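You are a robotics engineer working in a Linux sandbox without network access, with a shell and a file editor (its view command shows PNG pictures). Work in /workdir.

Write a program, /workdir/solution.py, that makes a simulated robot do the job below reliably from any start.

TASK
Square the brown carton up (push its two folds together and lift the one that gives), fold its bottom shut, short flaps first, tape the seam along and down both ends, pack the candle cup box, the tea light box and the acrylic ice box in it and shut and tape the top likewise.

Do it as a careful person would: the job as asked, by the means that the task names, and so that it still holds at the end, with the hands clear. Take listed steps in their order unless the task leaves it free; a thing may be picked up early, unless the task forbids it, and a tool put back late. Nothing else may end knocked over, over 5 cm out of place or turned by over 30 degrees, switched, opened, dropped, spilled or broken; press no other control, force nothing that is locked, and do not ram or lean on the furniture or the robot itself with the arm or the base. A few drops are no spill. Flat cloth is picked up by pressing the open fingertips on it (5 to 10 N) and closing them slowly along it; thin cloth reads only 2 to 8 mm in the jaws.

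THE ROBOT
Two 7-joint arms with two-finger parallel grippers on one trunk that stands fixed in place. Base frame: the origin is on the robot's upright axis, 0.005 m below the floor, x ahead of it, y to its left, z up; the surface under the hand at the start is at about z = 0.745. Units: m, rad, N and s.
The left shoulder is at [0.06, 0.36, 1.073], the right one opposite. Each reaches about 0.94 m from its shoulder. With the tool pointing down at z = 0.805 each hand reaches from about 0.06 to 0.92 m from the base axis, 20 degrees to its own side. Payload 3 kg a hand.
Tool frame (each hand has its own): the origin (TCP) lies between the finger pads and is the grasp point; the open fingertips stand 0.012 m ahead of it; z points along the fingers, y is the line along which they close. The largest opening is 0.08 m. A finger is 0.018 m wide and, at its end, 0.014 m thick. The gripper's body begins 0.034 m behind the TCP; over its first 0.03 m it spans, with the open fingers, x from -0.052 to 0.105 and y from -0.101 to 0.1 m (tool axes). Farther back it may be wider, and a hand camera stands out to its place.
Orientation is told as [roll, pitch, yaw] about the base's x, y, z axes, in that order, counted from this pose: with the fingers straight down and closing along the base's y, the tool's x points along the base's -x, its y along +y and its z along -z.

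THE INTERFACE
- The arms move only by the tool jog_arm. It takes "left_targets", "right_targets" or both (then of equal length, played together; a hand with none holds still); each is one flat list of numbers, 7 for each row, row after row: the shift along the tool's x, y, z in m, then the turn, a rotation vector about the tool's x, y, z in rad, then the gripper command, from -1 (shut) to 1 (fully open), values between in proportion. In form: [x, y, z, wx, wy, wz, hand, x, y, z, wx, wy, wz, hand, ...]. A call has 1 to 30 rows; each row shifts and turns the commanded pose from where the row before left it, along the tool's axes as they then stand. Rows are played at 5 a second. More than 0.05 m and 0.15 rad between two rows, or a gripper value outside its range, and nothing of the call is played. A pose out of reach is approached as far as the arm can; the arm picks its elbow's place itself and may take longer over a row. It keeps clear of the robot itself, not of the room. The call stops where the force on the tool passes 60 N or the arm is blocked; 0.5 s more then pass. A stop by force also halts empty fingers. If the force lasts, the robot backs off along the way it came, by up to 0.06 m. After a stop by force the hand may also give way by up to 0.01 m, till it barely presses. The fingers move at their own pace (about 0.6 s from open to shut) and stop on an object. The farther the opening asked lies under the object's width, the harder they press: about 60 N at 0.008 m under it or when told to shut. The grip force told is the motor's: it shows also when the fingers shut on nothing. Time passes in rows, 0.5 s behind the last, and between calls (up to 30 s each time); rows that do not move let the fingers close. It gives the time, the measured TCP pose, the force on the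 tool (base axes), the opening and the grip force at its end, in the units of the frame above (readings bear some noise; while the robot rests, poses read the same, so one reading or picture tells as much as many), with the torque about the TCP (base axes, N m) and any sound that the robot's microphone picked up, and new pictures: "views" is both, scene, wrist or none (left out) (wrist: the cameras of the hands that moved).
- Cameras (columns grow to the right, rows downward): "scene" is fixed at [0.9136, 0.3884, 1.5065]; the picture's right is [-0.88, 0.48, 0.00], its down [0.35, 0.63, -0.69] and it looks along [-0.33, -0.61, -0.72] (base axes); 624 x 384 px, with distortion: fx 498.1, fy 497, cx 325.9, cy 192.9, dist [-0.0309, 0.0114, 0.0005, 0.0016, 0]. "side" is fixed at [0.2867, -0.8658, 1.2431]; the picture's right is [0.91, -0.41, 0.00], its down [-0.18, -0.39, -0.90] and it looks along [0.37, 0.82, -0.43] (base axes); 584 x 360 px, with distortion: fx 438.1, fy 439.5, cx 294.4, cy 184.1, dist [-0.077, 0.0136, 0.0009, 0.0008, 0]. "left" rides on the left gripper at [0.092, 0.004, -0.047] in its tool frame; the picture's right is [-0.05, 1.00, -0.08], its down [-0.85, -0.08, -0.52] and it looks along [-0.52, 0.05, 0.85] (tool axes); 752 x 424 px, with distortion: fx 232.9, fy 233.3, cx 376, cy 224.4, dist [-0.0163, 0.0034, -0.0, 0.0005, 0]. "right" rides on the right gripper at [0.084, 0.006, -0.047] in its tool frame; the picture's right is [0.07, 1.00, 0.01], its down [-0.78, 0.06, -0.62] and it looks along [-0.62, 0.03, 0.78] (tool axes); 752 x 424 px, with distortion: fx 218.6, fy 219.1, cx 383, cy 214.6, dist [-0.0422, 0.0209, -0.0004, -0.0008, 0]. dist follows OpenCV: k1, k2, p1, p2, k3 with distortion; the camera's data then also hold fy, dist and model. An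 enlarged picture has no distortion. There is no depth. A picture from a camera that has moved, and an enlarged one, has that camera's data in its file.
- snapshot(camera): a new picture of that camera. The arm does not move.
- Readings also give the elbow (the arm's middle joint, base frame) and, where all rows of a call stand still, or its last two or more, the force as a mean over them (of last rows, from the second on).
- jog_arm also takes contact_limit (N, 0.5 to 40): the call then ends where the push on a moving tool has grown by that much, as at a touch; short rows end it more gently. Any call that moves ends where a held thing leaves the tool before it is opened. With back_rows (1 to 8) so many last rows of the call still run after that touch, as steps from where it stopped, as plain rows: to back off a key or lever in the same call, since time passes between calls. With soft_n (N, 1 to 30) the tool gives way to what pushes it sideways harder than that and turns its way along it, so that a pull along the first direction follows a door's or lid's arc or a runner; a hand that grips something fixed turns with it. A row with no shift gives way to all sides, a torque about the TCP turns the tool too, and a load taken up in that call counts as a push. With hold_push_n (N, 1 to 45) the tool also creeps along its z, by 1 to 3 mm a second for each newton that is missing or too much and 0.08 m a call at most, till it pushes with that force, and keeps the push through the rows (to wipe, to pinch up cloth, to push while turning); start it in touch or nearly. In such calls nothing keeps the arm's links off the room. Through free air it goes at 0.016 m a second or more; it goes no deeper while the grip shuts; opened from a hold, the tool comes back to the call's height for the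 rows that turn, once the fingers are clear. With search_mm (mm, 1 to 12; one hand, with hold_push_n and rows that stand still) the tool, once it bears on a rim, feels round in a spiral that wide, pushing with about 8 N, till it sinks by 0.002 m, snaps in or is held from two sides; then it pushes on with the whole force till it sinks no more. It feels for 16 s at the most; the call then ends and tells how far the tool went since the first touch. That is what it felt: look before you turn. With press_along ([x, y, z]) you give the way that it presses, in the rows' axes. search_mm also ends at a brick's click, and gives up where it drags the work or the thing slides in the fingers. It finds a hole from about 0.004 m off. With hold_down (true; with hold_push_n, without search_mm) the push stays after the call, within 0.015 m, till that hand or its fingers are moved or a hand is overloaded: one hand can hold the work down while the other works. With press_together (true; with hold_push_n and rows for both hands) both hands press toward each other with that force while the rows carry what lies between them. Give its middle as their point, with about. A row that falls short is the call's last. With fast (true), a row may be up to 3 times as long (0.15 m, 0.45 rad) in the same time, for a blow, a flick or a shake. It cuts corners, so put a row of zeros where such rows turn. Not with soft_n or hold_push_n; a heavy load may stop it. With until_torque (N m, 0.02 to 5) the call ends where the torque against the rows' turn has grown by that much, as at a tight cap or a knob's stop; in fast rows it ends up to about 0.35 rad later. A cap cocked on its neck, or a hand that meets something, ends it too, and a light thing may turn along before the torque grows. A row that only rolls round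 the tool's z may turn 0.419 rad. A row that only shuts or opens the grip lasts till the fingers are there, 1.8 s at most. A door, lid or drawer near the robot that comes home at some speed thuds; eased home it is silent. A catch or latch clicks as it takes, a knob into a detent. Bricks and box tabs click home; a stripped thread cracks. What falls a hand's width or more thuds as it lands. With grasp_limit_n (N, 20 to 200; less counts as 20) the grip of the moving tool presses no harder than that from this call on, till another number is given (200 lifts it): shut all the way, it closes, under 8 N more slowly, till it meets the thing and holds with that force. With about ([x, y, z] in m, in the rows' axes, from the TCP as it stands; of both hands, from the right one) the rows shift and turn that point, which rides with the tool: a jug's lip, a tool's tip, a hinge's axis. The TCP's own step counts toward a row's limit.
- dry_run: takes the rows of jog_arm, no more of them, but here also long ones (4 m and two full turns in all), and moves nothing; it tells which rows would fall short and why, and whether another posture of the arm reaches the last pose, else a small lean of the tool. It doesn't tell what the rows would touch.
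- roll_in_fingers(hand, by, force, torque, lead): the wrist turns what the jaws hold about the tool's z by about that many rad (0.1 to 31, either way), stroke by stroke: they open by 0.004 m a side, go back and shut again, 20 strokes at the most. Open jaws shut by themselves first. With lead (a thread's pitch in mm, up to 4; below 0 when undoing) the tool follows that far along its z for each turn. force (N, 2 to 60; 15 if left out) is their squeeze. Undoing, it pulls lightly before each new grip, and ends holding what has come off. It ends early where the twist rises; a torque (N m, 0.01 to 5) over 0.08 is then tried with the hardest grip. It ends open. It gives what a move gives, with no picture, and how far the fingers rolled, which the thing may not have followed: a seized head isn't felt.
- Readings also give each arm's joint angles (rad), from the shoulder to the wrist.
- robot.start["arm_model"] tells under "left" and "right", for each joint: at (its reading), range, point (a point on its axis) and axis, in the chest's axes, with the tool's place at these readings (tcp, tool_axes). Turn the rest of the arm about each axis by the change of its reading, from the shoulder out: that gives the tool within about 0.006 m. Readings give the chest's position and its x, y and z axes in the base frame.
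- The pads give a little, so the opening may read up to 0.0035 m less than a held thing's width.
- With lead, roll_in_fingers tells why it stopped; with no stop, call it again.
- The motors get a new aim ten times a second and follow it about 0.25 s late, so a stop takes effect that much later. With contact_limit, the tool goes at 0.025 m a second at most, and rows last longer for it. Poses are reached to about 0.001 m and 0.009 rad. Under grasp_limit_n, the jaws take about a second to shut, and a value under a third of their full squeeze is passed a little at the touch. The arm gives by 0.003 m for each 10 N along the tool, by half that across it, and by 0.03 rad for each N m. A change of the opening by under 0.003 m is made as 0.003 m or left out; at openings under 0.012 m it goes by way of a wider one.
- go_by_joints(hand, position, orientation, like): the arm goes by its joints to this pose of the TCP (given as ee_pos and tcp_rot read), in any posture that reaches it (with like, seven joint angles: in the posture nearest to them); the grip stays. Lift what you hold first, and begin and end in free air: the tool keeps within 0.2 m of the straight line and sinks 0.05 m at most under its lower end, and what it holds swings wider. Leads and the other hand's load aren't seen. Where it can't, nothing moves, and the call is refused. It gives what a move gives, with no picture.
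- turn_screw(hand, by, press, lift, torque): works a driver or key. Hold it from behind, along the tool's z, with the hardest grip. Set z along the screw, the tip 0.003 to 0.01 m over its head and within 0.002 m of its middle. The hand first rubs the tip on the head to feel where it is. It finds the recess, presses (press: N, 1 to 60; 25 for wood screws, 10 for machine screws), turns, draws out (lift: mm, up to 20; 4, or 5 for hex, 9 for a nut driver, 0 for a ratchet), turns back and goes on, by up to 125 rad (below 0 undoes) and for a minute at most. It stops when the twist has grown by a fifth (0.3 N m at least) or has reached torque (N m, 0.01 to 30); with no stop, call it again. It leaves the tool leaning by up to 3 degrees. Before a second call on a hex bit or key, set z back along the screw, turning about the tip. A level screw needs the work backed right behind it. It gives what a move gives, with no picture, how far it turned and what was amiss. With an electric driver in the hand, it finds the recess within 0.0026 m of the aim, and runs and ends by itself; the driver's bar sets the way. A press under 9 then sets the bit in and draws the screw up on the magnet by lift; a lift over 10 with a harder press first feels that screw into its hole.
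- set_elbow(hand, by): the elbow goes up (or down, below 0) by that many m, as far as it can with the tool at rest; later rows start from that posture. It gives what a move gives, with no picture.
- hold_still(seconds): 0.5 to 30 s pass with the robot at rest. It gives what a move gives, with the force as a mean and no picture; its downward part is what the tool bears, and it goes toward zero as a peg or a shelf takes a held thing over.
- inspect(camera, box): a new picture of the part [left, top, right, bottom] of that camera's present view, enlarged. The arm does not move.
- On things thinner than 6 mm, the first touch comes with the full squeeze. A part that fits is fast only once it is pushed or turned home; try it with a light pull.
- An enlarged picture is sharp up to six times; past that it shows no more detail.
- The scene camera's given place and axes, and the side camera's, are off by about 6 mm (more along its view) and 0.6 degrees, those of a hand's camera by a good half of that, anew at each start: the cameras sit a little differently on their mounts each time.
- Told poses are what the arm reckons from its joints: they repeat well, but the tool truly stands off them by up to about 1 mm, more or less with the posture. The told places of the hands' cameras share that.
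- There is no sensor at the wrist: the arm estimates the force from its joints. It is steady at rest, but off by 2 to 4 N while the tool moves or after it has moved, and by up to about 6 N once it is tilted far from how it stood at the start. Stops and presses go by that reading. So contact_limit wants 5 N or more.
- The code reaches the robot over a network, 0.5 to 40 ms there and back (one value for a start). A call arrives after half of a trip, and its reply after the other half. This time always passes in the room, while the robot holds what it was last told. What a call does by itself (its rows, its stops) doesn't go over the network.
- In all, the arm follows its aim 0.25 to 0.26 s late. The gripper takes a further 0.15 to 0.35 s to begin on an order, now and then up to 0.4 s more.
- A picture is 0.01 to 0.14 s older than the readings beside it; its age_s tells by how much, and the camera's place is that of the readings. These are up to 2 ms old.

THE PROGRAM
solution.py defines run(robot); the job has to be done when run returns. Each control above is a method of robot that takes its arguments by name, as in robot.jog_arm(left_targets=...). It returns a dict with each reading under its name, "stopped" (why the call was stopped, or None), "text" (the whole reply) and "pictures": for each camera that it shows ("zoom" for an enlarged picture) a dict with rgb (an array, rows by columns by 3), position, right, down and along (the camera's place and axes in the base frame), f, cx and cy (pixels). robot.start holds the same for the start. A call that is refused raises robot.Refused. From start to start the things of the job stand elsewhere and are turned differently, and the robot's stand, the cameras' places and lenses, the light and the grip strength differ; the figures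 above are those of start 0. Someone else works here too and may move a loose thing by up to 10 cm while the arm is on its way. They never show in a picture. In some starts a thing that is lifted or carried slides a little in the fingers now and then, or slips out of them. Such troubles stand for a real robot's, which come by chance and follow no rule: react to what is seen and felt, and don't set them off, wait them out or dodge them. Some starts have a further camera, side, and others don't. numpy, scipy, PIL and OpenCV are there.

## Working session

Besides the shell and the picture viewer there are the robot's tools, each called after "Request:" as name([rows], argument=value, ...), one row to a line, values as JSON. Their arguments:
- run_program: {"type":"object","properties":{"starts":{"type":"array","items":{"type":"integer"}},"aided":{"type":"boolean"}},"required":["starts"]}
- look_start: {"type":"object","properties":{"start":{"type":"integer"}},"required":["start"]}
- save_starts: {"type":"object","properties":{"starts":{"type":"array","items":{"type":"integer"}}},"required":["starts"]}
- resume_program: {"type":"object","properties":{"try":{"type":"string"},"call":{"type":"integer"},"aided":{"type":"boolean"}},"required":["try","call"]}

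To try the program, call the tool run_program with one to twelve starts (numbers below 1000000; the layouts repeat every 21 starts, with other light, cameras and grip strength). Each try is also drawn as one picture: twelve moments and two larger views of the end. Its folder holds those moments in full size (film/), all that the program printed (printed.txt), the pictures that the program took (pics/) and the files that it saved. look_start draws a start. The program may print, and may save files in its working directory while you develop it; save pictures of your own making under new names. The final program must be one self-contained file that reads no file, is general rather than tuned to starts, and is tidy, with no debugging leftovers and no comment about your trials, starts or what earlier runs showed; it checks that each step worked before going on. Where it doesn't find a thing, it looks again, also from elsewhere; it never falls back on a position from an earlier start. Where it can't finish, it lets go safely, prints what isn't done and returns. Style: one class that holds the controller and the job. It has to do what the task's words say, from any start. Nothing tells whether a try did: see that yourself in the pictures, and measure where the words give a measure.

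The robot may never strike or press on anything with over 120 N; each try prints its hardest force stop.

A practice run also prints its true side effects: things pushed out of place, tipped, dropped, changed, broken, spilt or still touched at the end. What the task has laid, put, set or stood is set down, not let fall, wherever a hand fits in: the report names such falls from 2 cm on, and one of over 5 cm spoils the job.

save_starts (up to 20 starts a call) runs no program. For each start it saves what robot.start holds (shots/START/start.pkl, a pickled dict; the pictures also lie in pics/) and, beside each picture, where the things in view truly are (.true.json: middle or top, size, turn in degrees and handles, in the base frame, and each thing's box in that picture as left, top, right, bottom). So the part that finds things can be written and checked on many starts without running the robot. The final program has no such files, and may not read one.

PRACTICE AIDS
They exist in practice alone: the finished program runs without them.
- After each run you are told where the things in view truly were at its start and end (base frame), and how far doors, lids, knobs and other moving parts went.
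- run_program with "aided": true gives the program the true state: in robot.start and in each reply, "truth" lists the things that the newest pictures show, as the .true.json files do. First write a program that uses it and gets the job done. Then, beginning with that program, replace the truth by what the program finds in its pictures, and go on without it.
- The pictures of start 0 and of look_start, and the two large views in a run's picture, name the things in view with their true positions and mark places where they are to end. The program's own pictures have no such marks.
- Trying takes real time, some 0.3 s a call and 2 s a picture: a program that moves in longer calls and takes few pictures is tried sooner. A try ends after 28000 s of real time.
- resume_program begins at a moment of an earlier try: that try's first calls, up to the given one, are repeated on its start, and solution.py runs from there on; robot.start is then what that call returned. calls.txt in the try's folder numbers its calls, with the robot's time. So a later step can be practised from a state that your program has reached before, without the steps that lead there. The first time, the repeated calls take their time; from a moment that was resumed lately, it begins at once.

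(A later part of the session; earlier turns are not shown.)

```bash
cd /workdir && cat src/a_image.py
```

```text
# ---------------------------------------------------------------------- shapes
# A block is four rows: its middle and its three half edges. A line is its two ends.
BLOCK_EDGES = np.array([[np.r_[1, np.roll([end, a, b], axis)] for end in (-1, 1)]
                        for a in (-1, 1) for b in (-1, 1) for axis in range(3)])


def thing(name, middle, yaw=0.0, **more):
    return SimpleNamespace(name=name, middle=np.array(middle, float), yaw=yaw, pitch=0.0, frame=np.eye(3), **more)


def laid(box, floor):
    """The ways in which a box may lie at its place on a floor of that height."""
    long, wide, high = BOXES[box.name]
    return [changed(box, size=size, middle=np.r_[box.middle[:2], floor + size[2] / 2])
            for size in ((long, wide, high), (long, high, wide))]


def changed(item, **changes):
    return SimpleNamespace(**{**vars(item), **changes})


def near(item, goal, distance, degrees):
    return np.linalg.norm(item.middle - goal.middle) < distance and abs(item.yaw - goal.yaw) < degrees


def carton_blocks(carton):
    """Walls and flaps. A lying carton is placed by its lowest wall, a standing one by its middle."""
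    across, tube = (UP, Y) if carton.lying else (Y, UP)
    short = X * cos(carton.angle) + across * sin(carton.angle)
    end = X * sin(carton.angle) - across * cos(carton.angle)
    middle = short * WIDTH / 2 * carton.lying
    walls = [(X * LENGTH / 2, end, short * WIDTH / 2, SHORT_HINGE), (short * WIDTH / 2, across, X * LENGTH / 2, LONG_HINGE)]
    walls += [(-place, -out, along, hinge) for place, out, along, hinge in walls]
    blocks = []
    for (place, out, along, hinge), upper_fold in zip(walls, carton.folds):
        blocks.append([middle + place + out * BOARD / 2, along, tube * hinge, out * BOARD / 2])
        for way, fold in ((tube, upper_fold), (-tube, carton.lower_fold)):
            flap, board = (way * cos(fold) - out * sin(fold)) * FLAP / 2, (out * cos(fold) + way * sin(fold)) * BOARD / 2
            blocks.append([middle + place + way * hinge + flap + board, along - unit(along) * 0.003, flap, board])
    return blocks


def ring(middle, radius):
    return [[middle + heading(angle) * radius, middle + heading(angle + 15) * radius] for angle in range(0, 360, 15)]


def edges_of(blocks):
    return np.einsum("eki,bij->bekj", BLOCK_EDGES, blocks).reshape(-1, 2, 3)


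def axes_of(item):
    return item.frame @ turn(UP, item.yaw) @ turn(Y, item.pitch)


def shape(item):
    """The blocks that a thing fills and the edges by which it is known, in the base frame."""
    if item.name == "tape gun":
        blocks = [[X * -0.0515 - UP * 0.001, X * 0.063, Y * 0.0105, UP * 0.0155],
                  [ROLL_TOP - UP * 0.026, X * 0.05, Y * 0.05, UP * 0.025], [X * 0.155 - Y * 0.03, X * 0.035, Y * 0.025, UP * 0.025]]
        lines = [*edges_of(blocks[:1]), *ring(ROLL_TOP, 0.054), *ring(ROLL_TOP, 0.037)]
    elif item.name == "leaflet":
        foot, half, rise = Y * -0.096 + UP * 0.004, X * 0.21, Y * 0.144 + UP * 0.258
        blocks = [[foot + rise / 2 + Y * 0.1, half, rise / 2, Y * 0.1]]
        lines = [[foot - half, foot + half], [foot - half, foot - half + rise], [foot + half, foot + half + rise]]
    else:
        blocks = carton_blocks(item) if item.name == "carton" else [[0 * X, *np.diag(item.size) / 2]]
        lines = edges_of(blocks)
    spin = axes_of(item).T
    return np.array(blocks) @ spin + np.outer([1, 0, 0, 0], item.middle), np.array(lines) @ spin + item.middle


def blocks_of(items):
    return np.concatenate([np.zeros((0, 4, 3))] + [shape(item)[0] for item in items if item])


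def outline(item):
    """Points along the edges of a thing's blocks."""
    lines = edges_of(shape(item)[0])
    return np.concatenate([along_lines(lines, *sampling(lines, 0.03)), lines[::3].reshape(-1, 3)])


def between(item, goal):
    """A thing at steps along its straight way to a goal."""
    count = int(np.linalg.norm(goal.middle - item.middle) / 0.03 + abs(goal.yaw - item.yaw) / 10) + 2
    return [changed(item, middle=middle, yaw=yaw)
            for middle, yaw in zip(np.linspace(item.middle, goal.middle, count), np.linspace(item.yaw, goal.yaw, count))]


def clearance(points, blocks):
    """How far the nearest of the points stays from the blocks, below 0 inside one. Takes many sets of points at once."""
    least = np.ones(points.shape[:-2])
    for middle, *halves in blocks:
        inverse = np.linalg.inv(halves)
        beyond = (abs((points - middle) @ inverse) - 1) / length(inverse.T)
        least = np.minimum(least, beyond.max(axis=-1).min(axis=-1, initial=1.0))
    return least


def sampling(lines, spacing):
    """Spreads points over lines: for each its line and its share of the way along that."""
    counts = np.round(np.linalg.norm(lines[:, 1] - lines[:, 0], axis=1) / spacing + 0.1).astype(int)
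    return np.repeat(np.arange(len(lines)), counts), np.concatenate([(np.arange(n) + 0.5) / max(n, 1) for n in counts])


def along_lines(lines, which, share):
    return lines[which, 0] + (lines[which, 1] - lines[which, 0]) * share[:, None]


def in_sight(points, eye, blocks):
    seen = np.ones(len(points), bool)
    for middle, *halves in blocks:
        inverse = np.linalg.inv(halves * (1 - 0.0003 / np.linalg.norm(halves, axis=1))[:, None])
        start, way = (points - middle) @ inverse, (eye - points) @ inverse + 1e-9
        low, high = (-1 - start) / way, (1 - start) / way
        seen &= np.minimum(low, high).max(axis=1).clip(0) >= np.maximum(low, high).min(axis=1)
    return seen


# ---------------------------------------------------------------------- pictures

def view_of(picture, mount):
    """A picture made ready for measuring. `mount.error` corrects the place and the axes of its camera."""
    lab = cv2.GaussianBlur(cv2.cvtColor(np.float32(picture["rgb"]) / 255, cv2.COLOR_RGB2Lab), (0, 0), 0.7)
    colour = lab * np.float32([1, 1.5, 1.5])
    edges = edge_field(colour)
    return SimpleNamespace(picture=picture, mount=mount, colour=colour, edges=np.float32(np.dstack([edges.real, edges.imag])),
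                           tint=lab[..., 1:] / (lab[..., :1] + 16))


def project(view, points):
    """The pixels at which points show; far outside the picture for those behind the camera."""
    picture, error = view.picture, view.mount.error
    axes = np.column_stack([picture["right"], picture["down"], picture["along"]])
    local = (points - picture["position"] - axes @ error[:3]) @ (axes @ Rotation.from_rotvec(error[3:]).as_matrix())
    depth = np.maximum(local[..., 2], 1e-6)
    x, y = (local[..., 0] / depth).clip(-2.5, 2.5), (local[..., 1] / depth).clip(-1.6, 1.6)
    k1, k2, p1, p2 = picture.get("dist", np.zeros(5))[:4]
    square = x * x + y * y
    scale = np.maximum(1 + square * (k1 + square * k2), 0.75) + 2 * (p1 * y + p2 * x)
    return np.stack([picture["cx"] + picture["f"] * (x * scale + p2 * square),
                     picture["cy"] + picture.get("fy", picture["f"]) * (y * scale + p1 * square)], axis=-1)


def shows(view, pixels):
    return ((pixels > 3) & (pixels < np.array(view.tint.shape[1::-1]) - 4)).all(axis=-1)


def sample(image, pixels):
    return cv2.remap(image, np.float32(pixels), None, cv2.INTER_LINEAR, borderMode=cv2.BORDER_REPLICATE)


def edge_field(image):
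    """Edges as complex numbers: the square of the gradient, summed over the colours."""
    gradient = cv2.Sobel(image, -1, 1, 0, scale=1 / 8) + 1j * cv2.Sobel(image, -1, 0, 1, scale=1 / 8)
    return (gradient ** 2).sum(axis=-1)


def level_grid(middle, cells, cell=CELL):
    steps = np.arange(-cells, cells + 1) * cell
    return middle + steps[None, :, None] * X + steps[:, None, None] * Y


def level_maps(views, grid, tint=None, contrast=2.5):
    """What the views agree on in a level plane: its edges, and where it has the given tint."""
    edges, paint, count = 0, np.zeros(grid.shape[:2]), 0.5
    for view in views:
        pixels = project(view, grid)
        shown, field = shows(view, pixels), edge_field(sample(view.colour, pixels))
        edges, count = edges + shown * field / (abs(field) + contrast ** 2), count + shown
        if tint is not None:
            off = np.linalg.norm(sample(view.tint, pixels) - tint, axis=-1) / (0.15 + 0.15 * np.hypot(*tint))
            paint += shown * np.exp(-off ** 2)
    return edges / count, cv2.blur(paint / count, (3, 3))


def candidates(views, item, within, yaws):
    """Yields (score, middle, yaw), best first: where within that distance a thing's level edges and its colour show."""
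    blocks, lines = shape(item)
    lines = lines[abs(lines[:, 1, 2] - lines[:, 0, 2]) < 0.1 * np.linalg.norm(lines[:, 1] - lines[:, 0], axis=1)]
    which, share = sampling(lines, CELL)
    points = along_lines(lines, which, share)
    seen = in_sight(points, item.middle + UP * 0.3, blocks)
    offsets, outward = points[seen] - item.middle, np.cross(UP, (lines[:, 1] - lines[:, 0])[which[seen]])
    outward /= np.copysign(np.linalg.norm(outward, axis=1), (outward * offsets).sum(axis=1))[:, None]
    reach, rim = int(within / CELL), int(np.linalg.norm(offsets[:, :2], axis=1).max() / CELL) + 6
    scores = np.zeros((len(yaws), 2 * reach + 1, 2 * reach + 1), np.float32)
    layers = np.round((offsets[:, 2] - offsets[:, 2].max()) / 0.009)
    for part in (layers == layer for layer in np.unique(layers) if np.mean(layers == layer) > 0.05):
        grid = level_grid(item.middle + UP * offsets[part, 2].mean(), reach + rim)
        edges, paint = level_maps(views, grid, TINTS.get(item.name))
        maps = cv2.GaussianBlur(np.float32(np.dstack([edges.real, edges.imag, paint])), (0, 0), 0.8)
        for score, yaw in zip(scores, yaws):
            places, outs = (vectors[part] @ turn(UP, yaw - item.yaw).T for vectors in (offsets, outward))
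            doubled = (outs[:, 0] + 1j * outs[:, 1]) ** 2
            pattern = np.zeros((2 * rim + 1, 2 * rim + 1, 3), np.float32)
            for channel, aside, weight in ((0, 0, doubled.real), (1, 0, doubled.imag), (2, -0.01, 1), (2, 0.012, -0.8)):
                cells = np.round((places + outs * aside) / CELL).astype(int) + rim
                np.add.at(pattern, (cells[:, 1], cells[:, 0], channel), weight)
            score += cv2.matchTemplate(maps, pattern, cv2.TM_CCORR) / len(offsets)
    grid = level_grid(item.middle, reach)
    while scores.max() > 0:
        best = np.unravel_index(scores.argmax(), scores.shape)
        yield float(scores[best]), grid[best[1:]], float(yaws[best[0]])
        scores[:, np.linalg.norm(grid - grid[best[1:]], axis=-1) < rim * CELL / 2] = 0


def edge_profiles(view, pixels, normals, span):
    """For each pixel, how clearly an edge crosses its normal at every half pixel within the span."""
    field = sample(view.edges, pixels[:, None] + normals[:, None] * np.arange(-span, span + 0.1, 0.5)[:, None])
    doubled = np.column_stack([normals[:, 0] ** 2 - normals[:, 1] ** 2, 2 * normals[:, 0] * normals[:, 1]])
    strength = np.float32((field * doubled[:, None]).sum(axis=-1).clip(0))
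    return strength / (cv2.dilate(strength, np.ones((1, 9))) + 1.5 ** 2)


def normals_of(pixels, ahead):
    return unit((ahead - pixels)[:, ::-1] * [1, -1] + 1e-12)


def line_support(views, lines, blocks):
    """The share of the lines, as far as they are in sight, that lies on the pictures' edges."""
    which, share = sampling(lines, 0.006)
    points, found = along_lines(lines, which, share), [np.zeros(15)]
    for view in views:
        pixels = project(view, points)
        normals = normals_of(pixels, project(view, along_lines(lines, which, share + 0.01)))
        seen = shows(view, pixels) & in_sight(points, view.picture["position"], blocks)
        found.append(edge_profiles(view, pixels, normals, 4)[seen, 6:11].max(axis=1))
    return np.concatenate(found).mean()


def seen_fold(views, carton, index):
    """The fold at which the tip and the sides of an upper flap show. Where none shows, it is the one expected."""
    found = [(0.53, carton.folds[index])]
    for fold in range(-60, 76, 2):
        blocks = shape(changed(carton, folds=np.where(np.arange(4) == index, fold, carton.folds)))[0]
        lines = edges_of(blocks[[3 * index + 1]])
        found.append((np.sqrt(line_support(views, lines[6::3], blocks) * line_support(views, lines[1::3], blocks)), fold))
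    return max(found)[1]


def adjust(knobs, amounts):
    for (owner, name, step), amount in zip(knobs, amounts):
        setattr(owner, name, getattr(owner, name) + step * amount)


def best_amounts(profiles, slopes, span, blurs):
    """The knob amounts that bring the most points onto edges; `slopes` tells the pixels that each moves them."""
    rows, amounts = np.arange(len(profiles)), np.zeros(slopes.shape[1])

    def cost(trial, table):
        place = (2 * (slopes @ trial + span)).clip(0, 4 * span - 1e-3)
        low, high = table[rows, place.astype(int)], table[rows, place.astype(int) + 1]
        return trial @ trial - (low + (high - low) * (place % 1)).sum(), 2 * trial - 2 * (high - low) @ slopes

    for blur in blurs:
        blurred = cv2.GaussianBlur(profiles, (0, 1), 2 * blur)
        for knob in np.eye(len(amounts)):
            amounts = min(amounts + knob * np.linspace(-1, 1, 21)[:, None], key=lambda trial: cost(trial, blurred)[0])
        amounts = minimize(cost, amounts, args=(blurred,), jac=True, method="BFGS", options={"maxiter": 80}).x
    return amounts, -cost(amounts, profiles)[0] / len(profiles)


def fit(views, items, knobs, span=16):
    """Turns knobs, (owner, attribute, likely error), till the things' edges lie on the pictures'. Returns the share that do."""
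    def outlines():
        return [np.concatenate(parts) for parts in zip(*map(shape, items))]

    def trace(ahead=0.0):
        points = along_lines(outlines()[1], which, share + ahead)
        return np.concatenate([project(view, points[mask]) for view, mask in zip(views, masks)])

    support = 0.0
    for blurs in ((3, 1.5), (1.2, 0.6)):
        blocks, lines = outlines()
        which, share = sampling(lines, 0.009)
        spots = along_lines(lines, which, share)
        masks = [shows(view, project(view, spots)) & in_sight(spots, view.picture["position"], blocks) for view in views]
        owner = np.repeat(np.arange(len(views)), np.sum(masks, axis=1))
        if len(owner) < 20:
            return 0.0
        pixels = trace()
        normals = normals_of(pixels, trace(0.01))
        profiles = np.concatenate([edge_profiles(views[n], pixels[owner == n], normals[owner == n], span)
                                   for n in np.unique(owner)])
        slopes = []
        for knob in knobs:
            adjust([knob], [0.01])
            slopes.append(((trace() - pixels) * normals).sum(axis=1) * 100)
            adjust([knob], [-0.01])
        amounts, support = best_amounts(profiles, np.column_stack(slopes), span, blurs)
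        adjust(knobs, amounts)
    return support


def knobs_of(item, height=0.0):
    knobs = [(item, "middle", X * 0.008), (item, "middle", Y * 0.008), (item, "middle", UP * height), (item, "yaw", 5.0)]
    if item.name == "carton" and item.angle != FLAT:
        knobs += [(item, "angle", 6.0)] + [(item, "folds", flap * 10) for flap in np.eye(4)[item.folds < 85] if not item.lying]
    return knobs


def locate(views, item, within, yaws, tries=3, height=0.0):
    """Moves a thing to the place that the pictures bear out best. Returns the share of its edges that show there."""
    found = []
    for score, middle, yaw in islice(candidates(views, item, within, yaws), tries):
        trial = changed(item, middle=middle, yaw=yaw)
        support = fit(views, [trial], knobs_of(trial, height))
        found.append((score + 2 * support, support, trial))
    _, support, trial = max(found, key=lambda entry: entry[0], default=(0, 0.0, item))
    vars(item).update(vars(trial))
    return support


def table_edges(views, height, inside):
    """Up to four square-set lines, (outward normal, offset), that show clearly round the points known to be on the table."""
    grid = level_grid(np.r_[inside.mean(axis=0)[:2], height], 230)
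    edges = level_maps(views, grid, contrast=5.0)[0]
    points, edges = grid[abs(edges) > 0.15], edges[abs(edges) > 0.15]
    lines = []
    for angle in np.arange(0, 360, 0.5):
        normal, least = heading(angle), (inside @ heading(angle)).max()
        cells = ((points @ normal - least) / CELL + 1).clip(0, 150).astype(int)
        votes = np.bincount(cells, (edges * np.exp(-2j * np.radians(angle))).real.clip(0) ** 2, 151)[1:-1]
        votes = np.convolve(votes, [-1, -1, 0, 1, 2, 1, 0, -1, -1], "same")
        lines.append((votes.max(), normal, least + (votes.argmax() + 0.5) * CELL))
    best = max((lines[start::180] for start in range(180)), key=lambda four: sum(map(first, four)))
    return [(normal, offset) for votes, normal, offset in best if votes > 100]


def short_of_wall(leaflet, edges):
    """A line, (normal, offset), that keeps the hands off the wall behind the leaflet."""
    back = heading(leaflet.yaw + 90)
    lines = [(-normal, 0.64 - offset) for normal, offset in edges if normal @ back < -0.8]
    return lines[0] if lines else (back, leaflet.middle @ back)
```

```bash
cd /workdir && cat src/c_look.py src/d_plan.py src/e_handle.py
```

```text
    # ------------------------------------------------------------------ looking

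    def look(self, hands=HANDS):
        self.settle(hands, views="wrist")
        return [view_of(self.reading["pictures"][hand], self.mounts[hand]) for hand in hands]

    def look_round(self, offset):
        views = []
        for x, y, z, inward, tilt in SURVEY:
            self.move({hand: (offset + [x, y * SIDE[hand], z], lean(-heading(-inward * SIDE[hand]), tilt), OPEN)
                       for hand in HANDS})
            views += self.look()
        self.home(*HANDS)
        return views

    def spot(self, views, item, within, yaws, height=0.0):
        """A thing as the views bear it out best, and the share of its edges that show. A box may lie on either face,
        on the table or on the flat carton."""
        trials = laid(item, self.table) if item.name in BOXES else [changed(item)]
        if item.name in BOXES and not height and self.carton.lying:
            trials += laid(item, self.table + 3 * BOARD)
        found = [(locate(views, trial, within, yaws, height=height), trial) for trial in trials]
        return max(found, key=lambda entry: entry[0] + 0.04 * (entry is found[0]))[::-1]

    def make_out(self, views):
        """Finds the things of the job anywhere ahead. Returns the names of those that do not show."""
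        middle, self.table = np.array([0.65, -0.05, 0.0]), TABLE
        found = [self.spot(views, thing(name, middle), 0.55, np.arange(0, 180, 6), 0.012) for name in BOXES]
        self.table = np.median([box.middle[2] - box.size[2] / 2 for box, _ in found])
        flat = thing("carton", middle + UP * (self.table + BOARD), lying=True, angle=FLAT, folds=np.zeros(4), lower_fold=0)
        found += [self.spot(views, item, 0.6, np.arange(-180, 180, 3))
                  for item in (thing("tape gun", middle + UP * (self.table + 0.029)), flat)]
        *self.boxes, self.gun, self.carton = map(first, found)
        return [item.name for item, support in found if support < 0.27]

    def survey(self):
        """Finds the things, the table's height and edges, and how the hands' cameras truly sit."""
        for offset in (Y * -0.06, X * 0.03 - Y * 0.15):
            views = self.look_round(offset)
            missing = self.make_out(views)
            if not missing:
                break
        require(not missing, "not to be seen: " + ", ".join(missing))
        things = [*self.boxes, self.gun, self.carton]
        rise = self.touch_table(things) - self.table
        self.table += rise
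        for item in things:
            item.middle[2] = self.table + item.size[2] / 2 if item.name in BOXES else item.middle[2] + rise
        errors = [(mount, "error", step) for mount in self.mounts.values() for step in np.diag([0.003] * 3 + [0.006] * 3)]
        fit(views, things, errors + [knob for item in things for knob in knobs_of(item)])
        self.leaflet = thing("leaflet", [0.8, -0.05, self.table])
        if locate(views, self.leaflet, 0.5, np.arange(-180, 20, 2), tries=10) < 0.45:
            self.leaflet = None
        self.table_edges = table_edges(views, self.table, np.array([item.middle for item in [*things, self.leaflet] if item]))
        if self.leaflet:
            self.table_edges.append(short_of_wall(self.leaflet, self.table_edges))
        self.gun_home = changed(self.gun)

    def touch_table(self, things):
        """Feels for the table's height at a bare spot among the things."""
        blocks = blocks_of(things)
        spots = np.random.default_rng(0).dirichlet([0.5] * len(things), 300) @ [item.middle for item in things]
        spots[:, 2] = self.table + 0.012
        ways = [(hand, spot, lean(heading(yaw), 0)) for spot in spots for hand in HANDS for yaw in (135, 180, 225)]
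        hand, spot, axes = max(ways, key=lambda way: min(clearance(hand_points(*way[1:], SHUT)[:12], blocks), 0.04,
                                                         0.97 - strain(*way)) - 0.03 * way[1][0])
        self.travel({hand: (spot + UP * 0.025, axes, jaws(0.014))})
        require(not self.move({hand: (spot - UP * 0.02,)}, speed=0.012, contact_limit=6), "the table is not where it seems")
        height = self.pose(hand)[0][2] - 0.0123
        self.home(hand)
        return height

    def vantage(self, hand, target, swing):
        """A pose from which a hand's camera has a clear view of a place."""
        out = heading(bearing(shoulder(hand) - target) - swing * SIDE[hand])
        for away in (0.2, 0.14, 0.08, 0.02):
            pose = np.r_[(target + out * away)[:2], self.table + 0.33], lean(out, 150 * away - 15), OPEN
            if pose[0][0] > 0.3 and strain(hand, *pose[:2]) < 0.97:
                break
        return pose

    def find(self, item):
        """Looks where a thing is now, from a second place if need be. Returns the views that show it."""
        hands = sorted(HANDS, key=lambda hand: np.linalg.norm(shoulder(hand) - item.middle))
        if item is not self.carton or item.lying:
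            hands.pop()
            self.make_way(*hands)
        for swing, within in ((15, 0.14), (45, 0.25)):
            self.travel({hand: self.vantage(hand, item.middle, swing) for hand in hands})
            views = self.look(hands)
            seen, support = self.spot(views, item, within, item.yaw + np.arange(-90, 90, 3))
            self.log("found", seen, support)
            if support > (0.35 if item is self.carton else 0.5):
                vars(item).update(vars(seen))
                return views
        raise RuntimeError("the %s is not to be seen" % item.name)

    def approach(self, item, goals):
        """Travels to poses close by a thing, and makes sure that it has not been moved meanwhile."""
        self.travel(goals)
        views, there, elsewhere = self.look(list(goals)), changed(item), changed(item)
        support = fit(views, [there], knobs_of(there))
        gain = locate(views, elsewhere, 0.12, item.yaw + np.arange(-30, 31, 3)) - support
        seen = elsewhere if gain > 0.12 else there
        self.log("approach", item, there, elsewhere, gain, support)
        require(near(seen, item, 0.008, 6), "the %s has been moved" % item.name)

    def find_carton(self):
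        """Looks at the standing carton, and at how far each of its upper flaps is folded."""
        views = self.find(self.carton)
        for index in (1, 3, 0, 2):
            self.carton.folds[index] = seen_fold(views, self.carton, index)
        fit(views, [self.carton], knobs_of(self.carton))
        self.log("carton", views)

    # ------------------------------------------------------------------ planning

    def on_table(self, points):
        """How far each point lies inside the table's edges."""
        return np.min([1 + 0 * points @ X] + [offset - points @ normal for normal, offset in self.table_edges], axis=0)

    def standing(self, place, yaw, shut, folds=0.0):
        """The squared carton as it would stand on its flaps' tips or on its shut bottom."""
        middle = np.r_[place[:2], self.table + (TO_SHUT_FACE if shut else TO_FLAP_TIPS)]
        return thing("carton", middle, yaw, lying=False, angle=90.0, folds=np.full(4, folds), lower_fold=90 * shut)

    def work_at(self, yaw, long):
        """The hands' outermost stages round a carton at the origin, and the room that this work takes up."""
        stages, items = [], []
        for shut in (False, True):
            carton = self.standing(np.zeros(2), yaw, shut, -55.0 * shut)
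            stages += [{hand: back_from(pushing(carton, out, *UNDER), 0.05) for hand, out in sides(carton, long).items()}]
            stages += [{"left": on_flap(*flap, 12)} for flap in swivelling(carton, carton.middle, -90)[::3]]
            items += [changed(carton, yaw=yaw + by) for by in (0, 30, 60)]
            if long:
                guns = [rolling(carton, *place) for place in TAPE_CORNERS]
                stages += [{"right": (gun.middle, gun.frame @ DOWN)} for gun in guns]
                items += guns
            if shut:
                stages += [bending(held_flaps(carton, long), *stage) for stage in ((107, 0.08), (55, 0))]
            elif long:
                stages += [clasping(carton, *stage) for stage in ((0, 0, -0.03), (0.06, 60, 0), (0.06, 120, 0), (-0.048, 180, -0.03))]
        return stages, taken_up(stages, items)

    def plan_work(self):
        """Chooses where the carton is to stand, and its yaws for work on the long and on the short flaps."""
        places, options = level_grid(X * 0.56, 10, 0.016).reshape(-1, 3), {True: [], False: []}
        for long, yaw in ((True, 0), (True, 5), (True, 10), (False, -100), (False, -90), (False, -80)):
            stages, points = self.work_at(yaw, long)
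            leaflet, gun = (clearance(points + places[:, None], blocks_of([item])) for item in (self.leaflet, self.gun))
            cost = risk(reach_to_spare(stages, places), leaflet, self.on_table(places) - 0.11) + 0.1 * risk(gun.clip(0))
            options[long].append((cost + 0.004 * abs(wrap(yaw, 90)) + 0.5 * length(places - X * 0.56), yaw, points))
        best = sum(np.min([*map(first, choices)], axis=0) for choices in options.values()).argmin()
        long, short = (min(choices, key=lambda choice: choice[0][best]) for choices in options.values())
        self.work = SimpleNamespace(place=places[best], yaws={True: long[1], False: short[1]},
                                    points=np.concatenate([long[2], short[2]]) + places[best])
        self.log("work", long[0][best], short[0][best])

    def plan_opening(self):
        """Chooses where the flat carton is to be opened. Returns it there, and the room that squaring it up takes."""
        flat, fixed, options = self.carton, blocks_of([self.leaflet, self.gun]), []
        shifts = level_grid(self.work.place - flat.middle * [1, 1, 0], 10, 0.02).reshape(-1, 3)
        for by in range(-100, 101, 10):
            turned = changed(flat, yaw=flat.yaw + by)
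            stages, ways = [opening(turned, *stage) for stage in OPENING[::3]], raising(changed(turned, angle=35), 0.02)
            points = taken_up(stages + [dict(ways)], [turned])
            ends = flat.middle + heading(turned.yaw) * [[-0.095], [0.2]] + shifts[:, None]
            cost = risk(reach_to_spare(stages, shifts) - 0.01, most_room(ways, shifts, fixed) - 0.01,
                        clearance(points + shifts[:, None], fixed),
                        self.on_table(flat.middle + shifts) - 0.08, self.on_table(ends).min(axis=1) - 0.03)
            options += [(effort, changed(turned, middle=flat.middle + shift), points + shift)
                        for effort, shift in zip(cost + 0.7 * length(shifts) + 0.001 * abs(by), shifts) if effort < 3]
        least = min(clearance(outline(flat), fixed), 0.01) - 0.003
        standing = [self.standing(self.work.place, yaw, True) for yaw in range(0, 180, 15)]
        for _, goal, points in sorted(options, key=first):
            if clearance(taken_up([], between(flat, goal)), fixed) > least:
                return goal, np.concatenate([points, taken_up([], between(flat, goal) + standing)])
        raise RuntimeError("there is no room to open the carton")

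    def others(self, item):
        return [other for other in (self.leaflet, self.gun, self.carton, *self.boxes) if other and other.name != item.name]

    def free_grips(self, item, pitches=PITCHES):
        return [way for way in grips(item, pitches) if room(*way, blocks_of(self.others(item))) > 0.002]

    def shifts_on_table(self, item, cells, cell):
        """The shifts that leave a thing safely on the table, and its outline after each."""
        shifts = level_grid(0 * X, cells, cell).reshape(-1, 3)
        rims = outline(item) + shifts[:, None]
        safe = self.on_table(rims).min(axis=1) > (-0.03 if item is self.gun else 0.005)
        safe &= length((item.middle + shifts)[:, :2]) < 1.05
        return shifts[safe], rims[safe]

    def within_grasp(self, item):
        """The thing at the nearest place that it can slide to and where it is good to grip."""
        (shifts, rims), solid = self.shifts_on_table(item, 30, 0.01), blocks_of(self.others(item))
        least = min(clearance(outline(item), solid), 0.006) - 0.002
        cost = risk(most_room(grips(item, PITCHES), shifts, solid) - 0.003) + 0.5 * length(shifts)
        cost += np.any([clearance(rims - shifts[:, None] * share, solid) < least for share in np.arange(0, 1, 0.1)], axis=0)
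        require(cost.min(initial=1) < 1, "the %s cannot be got at" % item.name)
        return changed(item, middle=item.middle + shifts[cost.argmin()])

    def free_spot(self, item, busy, pitches):
        """The thing at a place that it can be lifted to and gripped at again. That is clear of the busy points or,
        failing this, near the middle, where the other hand can take it on."""
        others, options = self.others(item), []
        solid, loose = blocks_of(others), blocks_of([other for other in others if other.name in (*BOXES, "tape gun")])
        splayed = blocks_of([self.standing(self.work.place, self.work.yaws[False], True, -55.0)])
        for by in range(-90, 91, 30):
            turned = changed(item, yaw=item.yaw + by)
            if item.name in BOXES:
                turned.middle = np.r_[item.middle[:2], self.table + item.size[2] / 2]
            shifts, rims = self.shifts_on_table(turned, 40, 0.015)
            cost = risk(clearance(rims, solid) - 0.005, clearance(rims, loose) - 0.03, self.on_table(rims).min(axis=1) + 0.01)
            shifts, cost = shifts[cost < 1], cost[cost < 1]
            ways = [(hand, carried(pose, item, turned)) for hand, pose in self.free_grips(item)]
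            cost += risk(np.minimum(most_room(ways, shifts, solid), most_room(grips(turned, pitches), shifts, solid)) - 0.003)
            now, later = (clearance(points[points[:, 2] < self.table + 0.08] - shifts[:, None], blocks_of([turned]))
                          for points in (busy, self.work.points))
            moved_again = np.minimum(later, most_room(grips(turned, [0]), shifts, splayed)) < 0.015
            effort = np.where(now > 0.012, risk(now - 0.012) + 0.5 * length(shifts) + 0.3 * moved_again,
                              3 + 5 * length(item.middle + shifts - self.work.place)) + cost + 0.0003 * abs(by)
            options += [(value, changed(turned, middle=item.middle + shift)) for value, shift in zip(effort[cost < 1], shifts[cost < 1])]
        require(options, "there is no room for the " + item.name)
        return min(options, key=first)[1]

    # ------------------------------------------------------------------ handling things

    def slide(self, item, goal):
        """Presses fingertips on a thing and draws it over the table to a goal."""
        steps = between(item, goal)
        hand, pose = min(presses(item), key=lambda way: max(0.9, *(strain(way[0], *carried(way[1], item, step)[:2])
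                                                                   for step in steps)))
        self.make_way(hand)
        self.approach(item, {hand: raised(pose, 0.07)})
        self.move({hand: raised(pose, 0.006)}, speed=0.08)
        require(not self.move({hand: raised(pose, -0.012)}, speed=0.012, contact_limit=6),
                "the fingers do not meet the " + item.name)
        self.follow({hand: [carried(self.aim[hand], item, step) for step in steps[:1] * 5 + steps]}, speed=0.07, spin=0.4,
                    hold_push_n={"carton": 16, "tape gun": 10}.get(item.name, 7), press_along=(-UP @ pose[1]).tolist())
        self.log("slid")
        self.aim[hand] = self.pose(hand)
        self.shift([hand], UP * 0.04, speed=0.1)
        item.middle, item.yaw = goal.middle, goal.yaw
        self.find(item)

    def take(self, item, goals, pitches=PITCHES):
        """Grips a thing in the way that suits both its place and one of its goals, and lifts it. Returns that goal."""
        blocks = blocks_of(self.others(item))

        def cost(way):
            ends = way[1], carried(way[1], item, way[2])
            return sum(strain(way[0], *end[:2]) ** 8 - 200 * min(room(way[0], end, blocks), 0.005) for end in ends)

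        hand, pose, goal = min([(*way, goal) for way in grips(item, pitches) for goal in goals], key=cost)
        self.make_way(hand)
        self.approach(item, {hand: raised(pose, 0.09)})
        self.move({hand: raised(pose, 0.04)}, speed=0.1)
        require(self.move({hand: pose}, speed=0.05, contact_limit=8), "the fingers met something beside the " + item.name)
        self.close_on(hand, item)
        position, axes = self.pose(hand)
        offset = axes.T @ (item.middle - position) * [1, 0, 1]
        self.load = SimpleNamespace(hand=hand, item=item, offset=offset, axes=pose[1].T @ axes_of(item))
        self.shift([hand], UP * 0.06, speed=0.08)
        self.check_load()
        return goal

    def close_on(self, hand, item):
        """Grips the gun with full force and a box gently. The soft one is not squeezed by more than it can spring back."""
        self.settle([hand], jaws(item.size[1] - 0.003) if item.name == SOFT else SHUT,
                    grasp_limit_n=200 if item is self.gun else 20)
        self.settle([hand])

    def load_width(self):
        return HANDLE if self.load.item is self.gun else self.load.item.size[1]

    def has_load(self):
        return abs(self.gap(self.load.hand) - self.load_width()) < 0.005 and self.reading[self.load.hand + "_finger_force"] > 3

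    def check_load(self):
        require(self.has_load(), "the %s is not in the fingers" % self.load.item.name)

    def look_at_load(self):
        """Sees how the held thing sits between the fingers."""
        load, views = self.load, self.look([self.load.hand])
        self.check_load()
        position, axes = self.pose(load.hand)
        seen = changed(load.item, middle=position + axes @ load.offset, frame=axes @ load.axes, yaw=0.0)
        knobs = [(seen, "middle", seen.frame[:, axis] * 0.004) for axis in (0, 2)] + [(seen, "pitch", 5.0)]
        support = fit(views, [seen], knobs, span=40)
        self.log("load", seen, support)
        if support > 0.35:
            load.offset, load.axes = axes.T @ (seen.middle - position), axes.T @ axes_of(seen)

    def holding(self, goal):
        """The pose of the hand that brings the held thing to a goal."""
        axes = axes_of(goal) @ self.load.axes.T
        return goal.middle - axes @ self.load.offset, axes

    def set_down(self, goal, over=0.02):
        """Lowers the held thing to a goal, feeling its way from so high over it, and lets it go."""
        hand, item = self.load.hand, self.load.item
        self.travel({hand: raised(self.holding(goal), over + 0.04)})
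        self.look_at_load()
        pose = self.holding(goal)
        self.move({hand: raised(pose, over + 0.03)}, {hand: raised(pose, over)}, speed=0.08)
        self.move({hand: raised(pose, -0.002)}, speed=0.05, contact_limit=7)
        self.log("lowered", self.pose(hand)[0] - pose[0])
        self.check_load()
        require(self.pose(hand)[0][2] - pose[0][2] < 0.008, "the %s does not go down" % item.name)
        self.settle([hand], jaws(self.load_width() + 0.009), grasp_limit_n=200)
        item.middle, item.yaw, self.load = goal.middle, goal.yaw, None
        self.withdraw([hand], 0.035, speed=0.05)
        self.shift([hand], UP * over)

    def clear_away(self, item, busy, pitches=PITCHES):
        """Brings a thing out of the busy points' way and to where it can be gripped."""
        self.find(item)
        for _ in range(5):
            if self.free_grips(item, pitches) and clearance(busy, blocks_of([item])) > 0.008:
                return
            if self.free_grips(item):
                self.set_down(self.take(item, [self.free_spot(item, busy, pitches)]))
            else:
                self.slide(item, self.within_grasp(item))
        raise RuntimeError("the %s stays in the way" % item.name)

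    def make_room(self, busy):
        items = [item for item in self.boxes if clearance(busy, blocks_of([item])) < 0.012]
        while items:
            items.sort(key=lambda item: not self.free_grips(item))
            self.clear_away(items.pop(0), busy)

    def make_room_to_open(self):
        self.plan_work()
        self.work.flat, busy = self.plan_opening()
        self.make_room(busy)
        if clearance(self.work.place[None] + UP * self.gun.middle[2], blocks_of([self.gun])) < 0.15:
            self.clear_away(self.gun, busy)

    def make_room_to_tape(self):
        self.clear_away(self.gun, self.work.points)
        self.make_room(self.work.points)

    def put_gun_back(self):
        gun, home = self.gun, self.gun_home
        self.find(gun)
        if near(gun, home, 0.02, 12):
            return
        if self.free_grips(gun) and self.free_grips(home):
            self.set_down(self.take(gun, [home]))
        else:
            self.slide(gun, home)
        require(near(gun, home, 0.035, 22), "the tape gun is not in its place")
```

```bash
cd /workdir && cat src/f_open.py src/g_flaps.py src/h_tape.py src/j_job.py
```

```text
    # ------------------------------------------------------------------ squaring the carton up

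    def lay_out(self):
        """Draws the flat carton to where both hands get at its folds."""
        self.find(self.carton)
        for _ in range(4):
            if near(self.carton, self.work.flat, 0.012, 5):
                return
            self.slide(self.carton, self.work.flat)
        raise RuntimeError("the carton does not slide")

    def open_up(self):
        """Pushes the carton's two folds together and lifts the one that gives."""
        stages = [opening(self.carton, *stage) for stage in OPENING]
        self.approach(self.carton, {hand: raised(pose, 0.08) for hand, pose in stages[0].items()})
        self.move({hand: raised(pose, 0.006) for hand, pose in stages[0].items()}, speed=0.08)
        self.settle()
        self.aim = {hand: self.pose(hand) for hand in HANDS}
        self.move(*stages[:2], speed=0.03)
        self.log("at folds")
        self.move(*stages[2:3], speed=0.015)
        self.log("pressed")
        self.move(*stages[3:4], speed=0.015)
        self.log("6")
        self.move(*stages[4:], speed=0.04, spin=0.25)
        self.log("opened")
        self.wait(SETTING)
        self.move(*stages[:5:-1], *(opening(self.carton, angle, -0.004, 12, 25) for angle in (35, 25)), speed=0.04, spin=0.25)
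        self.move({hand: (position + axes[:, 0] * 0.02 + UP * 0.04,) for hand, (position, axes) in self.aim.items()}, speed=0.1)
        self.carton.angle = 35.0
        self.find(self.carton)
        require(self.carton.angle > 15, "the carton stays flat")

    def stand_up(self):
        """Lifts the half open carton by a bottom flap, and stands it on its top flaps."""
        carton = self.carton
        (hand, pose), (_, before) = min(zip(raising(carton), raising(carton, 0.04)),
                                        key=lambda ways: max(strain(hand, *pose[:2]) for hand, pose in ways))
        self.make_way(hand)
        self.approach(carton, {hand: raised(back_from(pose, 0.06), 0.05)})
        self.follow({hand: [raised(before, -0.012), raised(pose, -0.012), pose]}, speed=0.1)
        self.shut_on_flaps([hand])
        goal = self.standing(self.work.place, carton.yaw + wrap(self.work.yaws[False] - carton.yaw, 180), False)
        goal.angle, out = carton.angle, heading(goal.yaw + 90)
        position, camera = hinge_of(goal, out) + UP * 0.056, turn(UP, goal.yaw - carton.yaw) @ pose[1][:, 0]
        self.follow({hand: [(np.r_[pose[0][:2], position[2] + 0.025], turn(heading(carton.yaw), -60) @ pose[1]),
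                            (position + UP * 0.025, frame(-slant(out, 15), camera))]}, speed=0.1)
        self.log("hanging")
        self.move({hand: (position, frame(-slant(out, 5), camera))}, speed=0.04)
        vars(carton).update(vars(goal))
        self.let_go([hand])
        self.find_carton()

    def shear(self):
        """Works the carton past square by its short flaps, so that it springs back to square."""
        carton = self.carton
        goal = self.standing(self.work.place, carton.yaw + wrap(self.work.yaws[False] - carton.yaw, 180), False)
        beyond = 135 if carton.angle < 90 else 70
        self.pinch(held_flaps(carton, False), 0, 10)
        self.move(bending(held_flaps(carton, False), 25, 0.03), speed=0.1)
        for start, end, seconds in ((carton.angle, beyond, SETTING), (beyond, 90, 0.5)):
            states = [changed(goal, angle=angle) for angle in np.linspace(start, end, 12)]
            self.move(*(bending(held_flaps(state, False), 25, 0.03) for state in states), speed=0.1, spin=0.45)
            self.wait(seconds)
        self.move(bending(held_flaps(goal, False), 12, 0.001), speed=0.05)
        vars(carton).update(vars(goal))
        self.let_go(HANDS)
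        self.find_carton()
        require(abs(carton.angle - 90) < 3, "the carton does not stay square")
    # ------------------------------------------------------------------ flaps

    def shut_on_flaps(self, hands):
        self.settle(hands, SHUT)
        self.settle(hands)
        require(all(0.0012 < self.gap(hand) < 0.006 for hand in hands), "a flap is not in the fingers")

    def pinch(self, flaps, splay, tilt):
        """Takes hold of flaps that are splayed so far, and brings them to the hands' tilt."""
        poses = {hand: (*on_flap(*flap, splay, tilt), jaws(0.06)) for hand, flap in flaps.items()}
        self.approach(self.carton, {hand: back_from(pose, 0.07) for hand, pose in poses.items()})
        self.move(poses, speed=0.08)
        self.move({hand: (*on_flap(*flap, tilt), jaws(0.02)) for hand, flap in flaps.items()}, speed=0.05)
        self.shut_on_flaps(flaps)

    def let_go(self, hands):
        self.settle(hands, jaws(0.04))
        self.withdraw(hands, 0.06)

    def splay(self, long):
        """Bends two opposite flaps outward till they stay there."""
        flaps = held_flaps(self.carton, long)
        self.pinch(flaps, 0, 35 if long else 22)
        stages = (45, 0), (60, 0.01), (75, 0.03), (90, 0.05), (107, 0.08), (90, 0.06), (70, 0.03), (55, 0.01), (55, 0.001)
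        self.move(*(bending(flaps, *stage) for stage in stages), speed=0.1, spin=0.5)
        self.carton.folds[int(long)::2] = -52
        self.let_go(HANDS)
        self.find_carton()
        require(max(self.carton.folds[int(long)::2]) < -25, "the flaps do not stay out")

    def swivel(self, long):
        """Turns the carton by its near flap till its long or its short walls face the hands."""
        carton = self.carton
        by = wrap(self.work.yaws[long] - carton.yaw + 60, 180) - 60
        goal = changed(carton, middle=self.work.place + UP * carton.middle[2], yaw=carton.yaw + by)
        flaps = swivelling(carton, goal.middle, by)
        self.make_way("left")
        self.pinch({"left": flaps[0]}, -carton.folds[round((bearing(flaps[0][1]) - carton.yaw) / 90) % 4], 12)
        self.move(*(bending({"left": flap}, 12, 0.001) for flap in flaps), speed=0.08, spin=0.5)
        vars(carton).update(vars(goal))
        self.let_go(["left"])
        self.find_carton()
        require(near(carton, goal, 0.02, 6), "the carton does not follow")

    def reach_under(self, outs):
        """Brings hands to the outside of flaps, however far these are splayed."""
        poses = {hand: pushing(self.carton, out, *UNDER) for hand, out in outs.items()}
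        self.approach(self.carton, {hand: back_from(pose, 0.05) for hand, pose in poses.items()})
        self.move(poses, speed=0.1)

    def push(self, outs, stages):
        self.follow({hand: [pushing(self.carton, out, *stage) for stage in stages] for hand, out in outs.items()}, speed=0.04)

    def fold_short_flaps(self, packed):
        """Folds the short flaps in, as far past shut as there is room, and holds them till their creases have set.
        The pads meet the flaps squarely: slanted, they slip, and the open carton buckles sideways."""
        outs = sides(self.carton, False)
        self.reach_under(outs)
        self.push(outs, [(-25, 0.05, 84), (0, 0.05, 84), (15, 0.048, 74), (30, 0.04, 62), (45, 0.032, 57), (60, 0.024, 57),
                         (90, 0.02, 57), (105, 0.019, 57)] + [(130, 0.019, 55)] * (not packed))
        self.log("shorts pushed")
        self.wait(SETTING)
        self.push(outs, [(90, 0.02, 57), (50, 0.022, 57)])
        self.carton.folds[::2] = 55 if packed else 65
        self.withdraw(HANDS, 0.06)
        self.find_carton()
        require(min(self.carton.folds[::2]) > 40, "a short flap stands up")

    def fold_long_flaps(self, packed):
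        """Folds the long flaps in; the right hand holds the short ones down till the first lies on them."""
        carton, outs = self.carton, sides(self.carton, True)
        depth = -0.005 if packed else -0.03
        self.make_way("right")
        self.approach(carton, {"right": holding_shorts(carton, 0.07)})
        self.move({"right": holding_shorts(carton, depth)}, speed=0.05)
        carton.folds[::2] = 95 if packed else 115
        self.reach_under({"left": outs["left"]})
        stages = [((-30, 0.055, 46), depth), ((0, 0.058, 40), depth), ((20, 0.055, 40), depth), ((33, 0.052, 41), depth),
                  ((45, 0.05, 43), max(depth, -0.012)), ((70, 0.042, 44), -0.005), ((92, 0.035, 44), -0.005), ((98, 0.035, 44), -0.005)]
        self.move(*({"left": pushing(carton, outs["left"], *stage), "right": holding_shorts(carton, height)}
                    for stage, height in stages), speed=0.04)
        self.log("left long")
        self.move({"right": holding_shorts(carton, 0.12)}, speed=0.1)
        self.travel({"right": back_from(pushing(carton, outs["right"], *UNDER), 0.05)})
        self.push({"right": outs["right"]}, [UNDER, (-30, 0.055, 44), (0, 0.058, 36), (20, 0.055, 36), (45, 0.048, 38),
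                                             (70, 0.04, 38), (93, 0.035, 38), (98, 0.035, 38)])
        self.log("right long")
        self.wait(SETTING)
        self.push(outs, [(fold, 0.037, 42) for fold in (80, 65, 45, 35)])
        carton.folds[:] = 88, 48, 88, 48
        self.withdraw(HANDS, 0.06)
        self.find_carton()
        require(min(carton.folds[1::2]) > 28, "a long flap stands up")

    def turn_over(self):
        """Clasps the carton between the fingertips of both hands and turns it onto its shut bottom."""
        carton = changed(self.carton)
        self.approach(self.carton, {hand: raised(pose, 0.12) for hand, pose in clasping(carton, 0, 0, -0.03).items()})
        self.move(clasping(carton, 0, 0, -0.03))
        self.settle()
        self.aim = {hand: self.pose(hand) for hand in HANDS}
        free = self.force("left") - self.force("right")
        self.move(clasping(carton, 0, 0, SQUEEZE), speed=0.04)
        self.move(clasping(carton, 0.06, 0, SQUEEZE), speed=0.07)
        self.log("clasped", (self.force("left") - self.force("right") - free) @ sides(carton, True)["left"])
        require((self.force("left") - self.force("right") - free) @ sides(carton, True)["left"] > 5, "the carton is not clasped")
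        self.move(*(clasping(carton, 0.06, turned, SQUEEZE) for turned in range(6, 181, 6)),
                  clasping(carton, -0.035, 180, SQUEEZE), speed=0.07)
        self.move(clasping(carton, -0.05, 180, SQUEEZE), speed=0.025, contact_limit=8)
        self.log("turned")
        vars(self.carton).update(vars(self.standing(carton.middle, carton.yaw, True)))
        self.move(clasping(carton, -0.047, 180, -0.03), speed=0.06)
        self.move(clasping(carton, 0.17, 180, -0.06))
        self.find_carton()

    def pack_box(self, box, offset, roll, height):
        """Sets a box crosswise into the carton, `offset` from its middle; a rolled hand dips deeper into the opening."""
        pitches = [12 if roll else 0]
        self.clear_away(box, np.zeros((0, 3)), pitches)
        along = heading(wrap(self.carton.yaw - 90, 180) + 90)
        middle = np.r_[(self.carton.middle + along * offset)[:2], self.table + height]
        goals = [changed(box, middle=middle, yaw=bearing(along) + by, frame=turn(np.cross(along, UP), roll)) for by in (90, -90)]
        self.set_down(self.take(box, goals, pitches), over=0.095 if roll else 0.06)
        self.find_carton()

    # ------------------------------------------------------------------ tape

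    def hold_down(self, along, axes, opening, depth):
        """Presses the left fingertips on the long flaps, so that they lie shut."""
        pose = touching(self.carton.middle + seam(self.carton) * along + UP * TO_SHUT_FACE, UP, axes), axes, jaws(opening)
        self.travel({"left": raised(pose, 0.07)})
        self.move({"left": raised(pose, 0.005)}, speed=0.05)
        self.move({"left": raised(pose, -depth)}, speed=0.02)
        self.holding_down = True
        self.log("holding")

    def roll(self, *places, speed=0.04):
        """Brings the gun's roller through places: along the seam, over the carton's middle, and the gun's slope."""
        way = []
        for place in places:
            count = int(abs(place[2] - self.roller[2]) / 5) + 1
            way += [self.holding(rolling(self.carton, *step)) for step in np.linspace(self.roller, place, count + 1)[1:]]
            self.roller = np.array(place)
        self.follow({"right": way + way[-1:] * 2}, speed=speed, spin=0.45)
        self.log("roll")

    def roller_place(self):
        position, axes = self.pose("right")
        offset = position + axes @ (self.load.offset + self.load.axes @ ROLLER) - self.carton.middle
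        return np.array([offset @ seam(self.carton), offset[2]])

    def give(self, normal, slope):
        """How far the roller yields to 1 N from a surface whose normal is given in the section."""
        lever = np.cross(rolling(self.carton, 0, 0, slope).frame @ ROLLER, seam(self.carton) * normal[0] + UP * normal[1])
        return 0.00015 + 0.03 * lever @ lever

    def feel(self, place, normal):
        """Presses the roller on a surface expected at `place`. Returns by how much that stands out farther."""
        direction = seam(self.carton) * normal[0] + UP * normal[1]
        step = np.r_[normal, 0] * self.give(normal, place[2]) * ROLLING_FORCE
        free = self.force("right") @ direction
        for attempt in range(1, 7):
            self.roll(place - step * attempt, speed=0.02)
            if self.force("right") @ direction - free > 0.6 * ROLLING_FORCE:
                return (self.roller_place() - place[:2]) @ normal
        raise RuntimeError("the roller does not meet the carton")

    def tape_far_end(self):
        self.roll((0.118, 0.007, 10))
        far = 0.1085 + self.feel((0.1085, 0.007, 10), (1, 0))
        pressed = far - ROLLING_FORCE * self.give((1, 0), 10)
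        self.roll((pressed, 0.048, 10))
        self.roll((pressed, 0.066, 10), (far - 0.018, 0.069, 10))
        return far

    def tape_seam(self, far):
        """Rolls along the seam, while the left hand changes from its near end to its far one."""
        left = sides(self.carton, True)["left"]
        top = 0.0638 + self.feel((far - 0.02, 0.0638, 10), (0, 1))
        places = [(along, top - 1.2 * ROLLING_FORCE * self.give((0, 1), slope), slope)
                  for along, slope in ((0.06, 10), (-0.005, 10), (-0.025, -5), (-0.045, -18), (-0.065, -32), (-0.085, -45))]
        self.roll(*places[:2])
        self.shift(["left"], UP * 0.06, speed=0.1)
        self.move({"left": (self.aim["left"][0] + left * 0.2 + UP * 0.03, lean(left, 15), jaws(0.028))})
        self.roll(*places[2:])
        self.hold_down(0.06, lean(left, 15), 0.028, 0.005)

    def tape_near_end(self):
        """Rolls down the near wall and tips the gun till its blade cuts the tape."""
        self.roll((-0.097, 0.061, -52), (-0.117, 0.064, -62), (-0.117, 0.041, -65), speed=0.025)
        pressed = -0.1085 - self.feel((-0.1085, 0.041, -65), (-1, 0)) + ROLLING_FORCE * self.give((-1, 0), -65)
        self.roll((pressed, 0.005, -65))
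        for slope in range(-54, -11, 6):
            self.roll((pressed, 0.005, slope))
            if "snap" in self.reading["text"]:
                break
        self.roll((-0.13, 0.01, slope))

    def tape(self):
        """Lays one strip up the far end, along the seam and down the near end."""
        carton = self.carton
        self.make_way("left")
        self.hold_down(-0.07, lean(-seam(carton), 20), 0.074, 0.007)
        self.travel({"right": self.vantage("right", carton.middle, 60)})
        carton.folds[:] = 90
        self.log("held", fit(self.look(), [carton], knobs_of(carton)[:5]))
        self.find(self.gun)
        self.take(self.gun, [self.gun])
        self.home("right")
        self.look_at_load()
        self.roller = 0.14, 0.007, 10
        aside = np.array([0.6, -0.3, self.table + 0.36]), self.holding(rolling(carton, 0, 0, -70))[1]
        self.follow({"right": [aside, self.holding(rolling(carton, 0.14, 0.12, 10)), self.holding(rolling(carton, *self.roller))]})
        self.settle(["right"])
        self.aim["right"] = self.pose("right")
        self.tape_seam(self.tape_far_end())
        self.tape_near_end()
        self.holding_down = False
        self.shift(["left"], UP * 0.08, speed=0.1)
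        self.home("left")
        self.roll((-0.13, 0.15, -10), speed=0.15)
        self.move({"right": aside})
        self.home("right")
        self.set_down(changed(self.gun))
        self.find_carton()
        require(min(carton.folds[1::2]) > 66, "the tape does not hold the flaps")

    # ------------------------------------------------------------------ the job

    def recover(self):
        """Lets go, sets down what is held and brings the hands clear."""
        self.aim, self.holding_down = {hand: self.pose(hand) for hand in HANDS}, False
        load = self.load
        if load and not self.has_load():
            load.item.middle, self.load = np.r_[self.aim[load.hand][0][:2], load.item.middle[2]], None
        free = [hand for hand in HANDS if not self.load or hand != load.hand]
        self.settle(free, OPEN)
        self.withdraw(free, 0.03)
        self.home(*free)
        if self.load:
            self.home(load.hand)
            self.set_down(changed(load.item))
            self.home(load.hand)

    def insist(self, step, *arguments):
        """Takes a step; where that fails, lets go, looks again and takes it anew."""
        for tries_left in (2, 1, 0):
            try:
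                return step(*arguments)
            except (RuntimeError, self.robot.Refused) as trouble:
                print("Trouble:", trouble)
                self.log("trouble")
                self.recover()
                if not tries_left:
                    raise
                if self.work:
                    self.find(self.carton) if self.carton.lying else self.find_carton()

    def pack(self, name, *how):
        self.pack_box(next(box for box in self.boxes if box.name == name), *how)

    def parts(self):
        return [
            ("finding the things and making room", [(self.survey,), (self.make_room_to_open,)]),
            ("squaring the carton up", [(self.lay_out,), (self.open_up,), (self.stand_up,), (self.shear,)]),
            ("folding the bottom shut", [(self.fold_short_flaps, False), (self.swivel, True), (self.fold_long_flaps, False)]),
            ("taping the bottom", [(self.make_room_to_tape,), (self.tape,)]),
            ("turning the carton over", [(self.turn_over,), (self.splay, True), (self.swivel, False), (self.splay, False)]),
            ("packing the candle cup box", [(self.pack, "candle cup box", 0.0365, 15, 0.042)]),
            ("packing the tea light box", [(self.pack, "tea light box", -0.0365, -15, 0.043)]),
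            ("packing the acrylic ice box", [(self.pack, "acrylic ice box", 0.025, 0, 0.0705)]),
            ("folding the top shut", [(self.fold_short_flaps, True), (self.swivel, True), (self.fold_long_flaps, True)]),
            ("taping the top", [(self.tape,)]),
            ("putting the tape gun back", [(self.put_gun_back,), (self.home, *HANDS)]),
        ]

    def run(self):
        parts = self.parts()
        try:
            while parts:
                for step in parts[0][1]:
                    self.insist(*step)
                parts.pop(0)
            print("The carton is packed, shut and taped.")
        except (RuntimeError, self.robot.Refused) as trouble:
            print("Stopped (%s). Not done: %s, and all that follows it." % (trouble, parts[0][0]))
```

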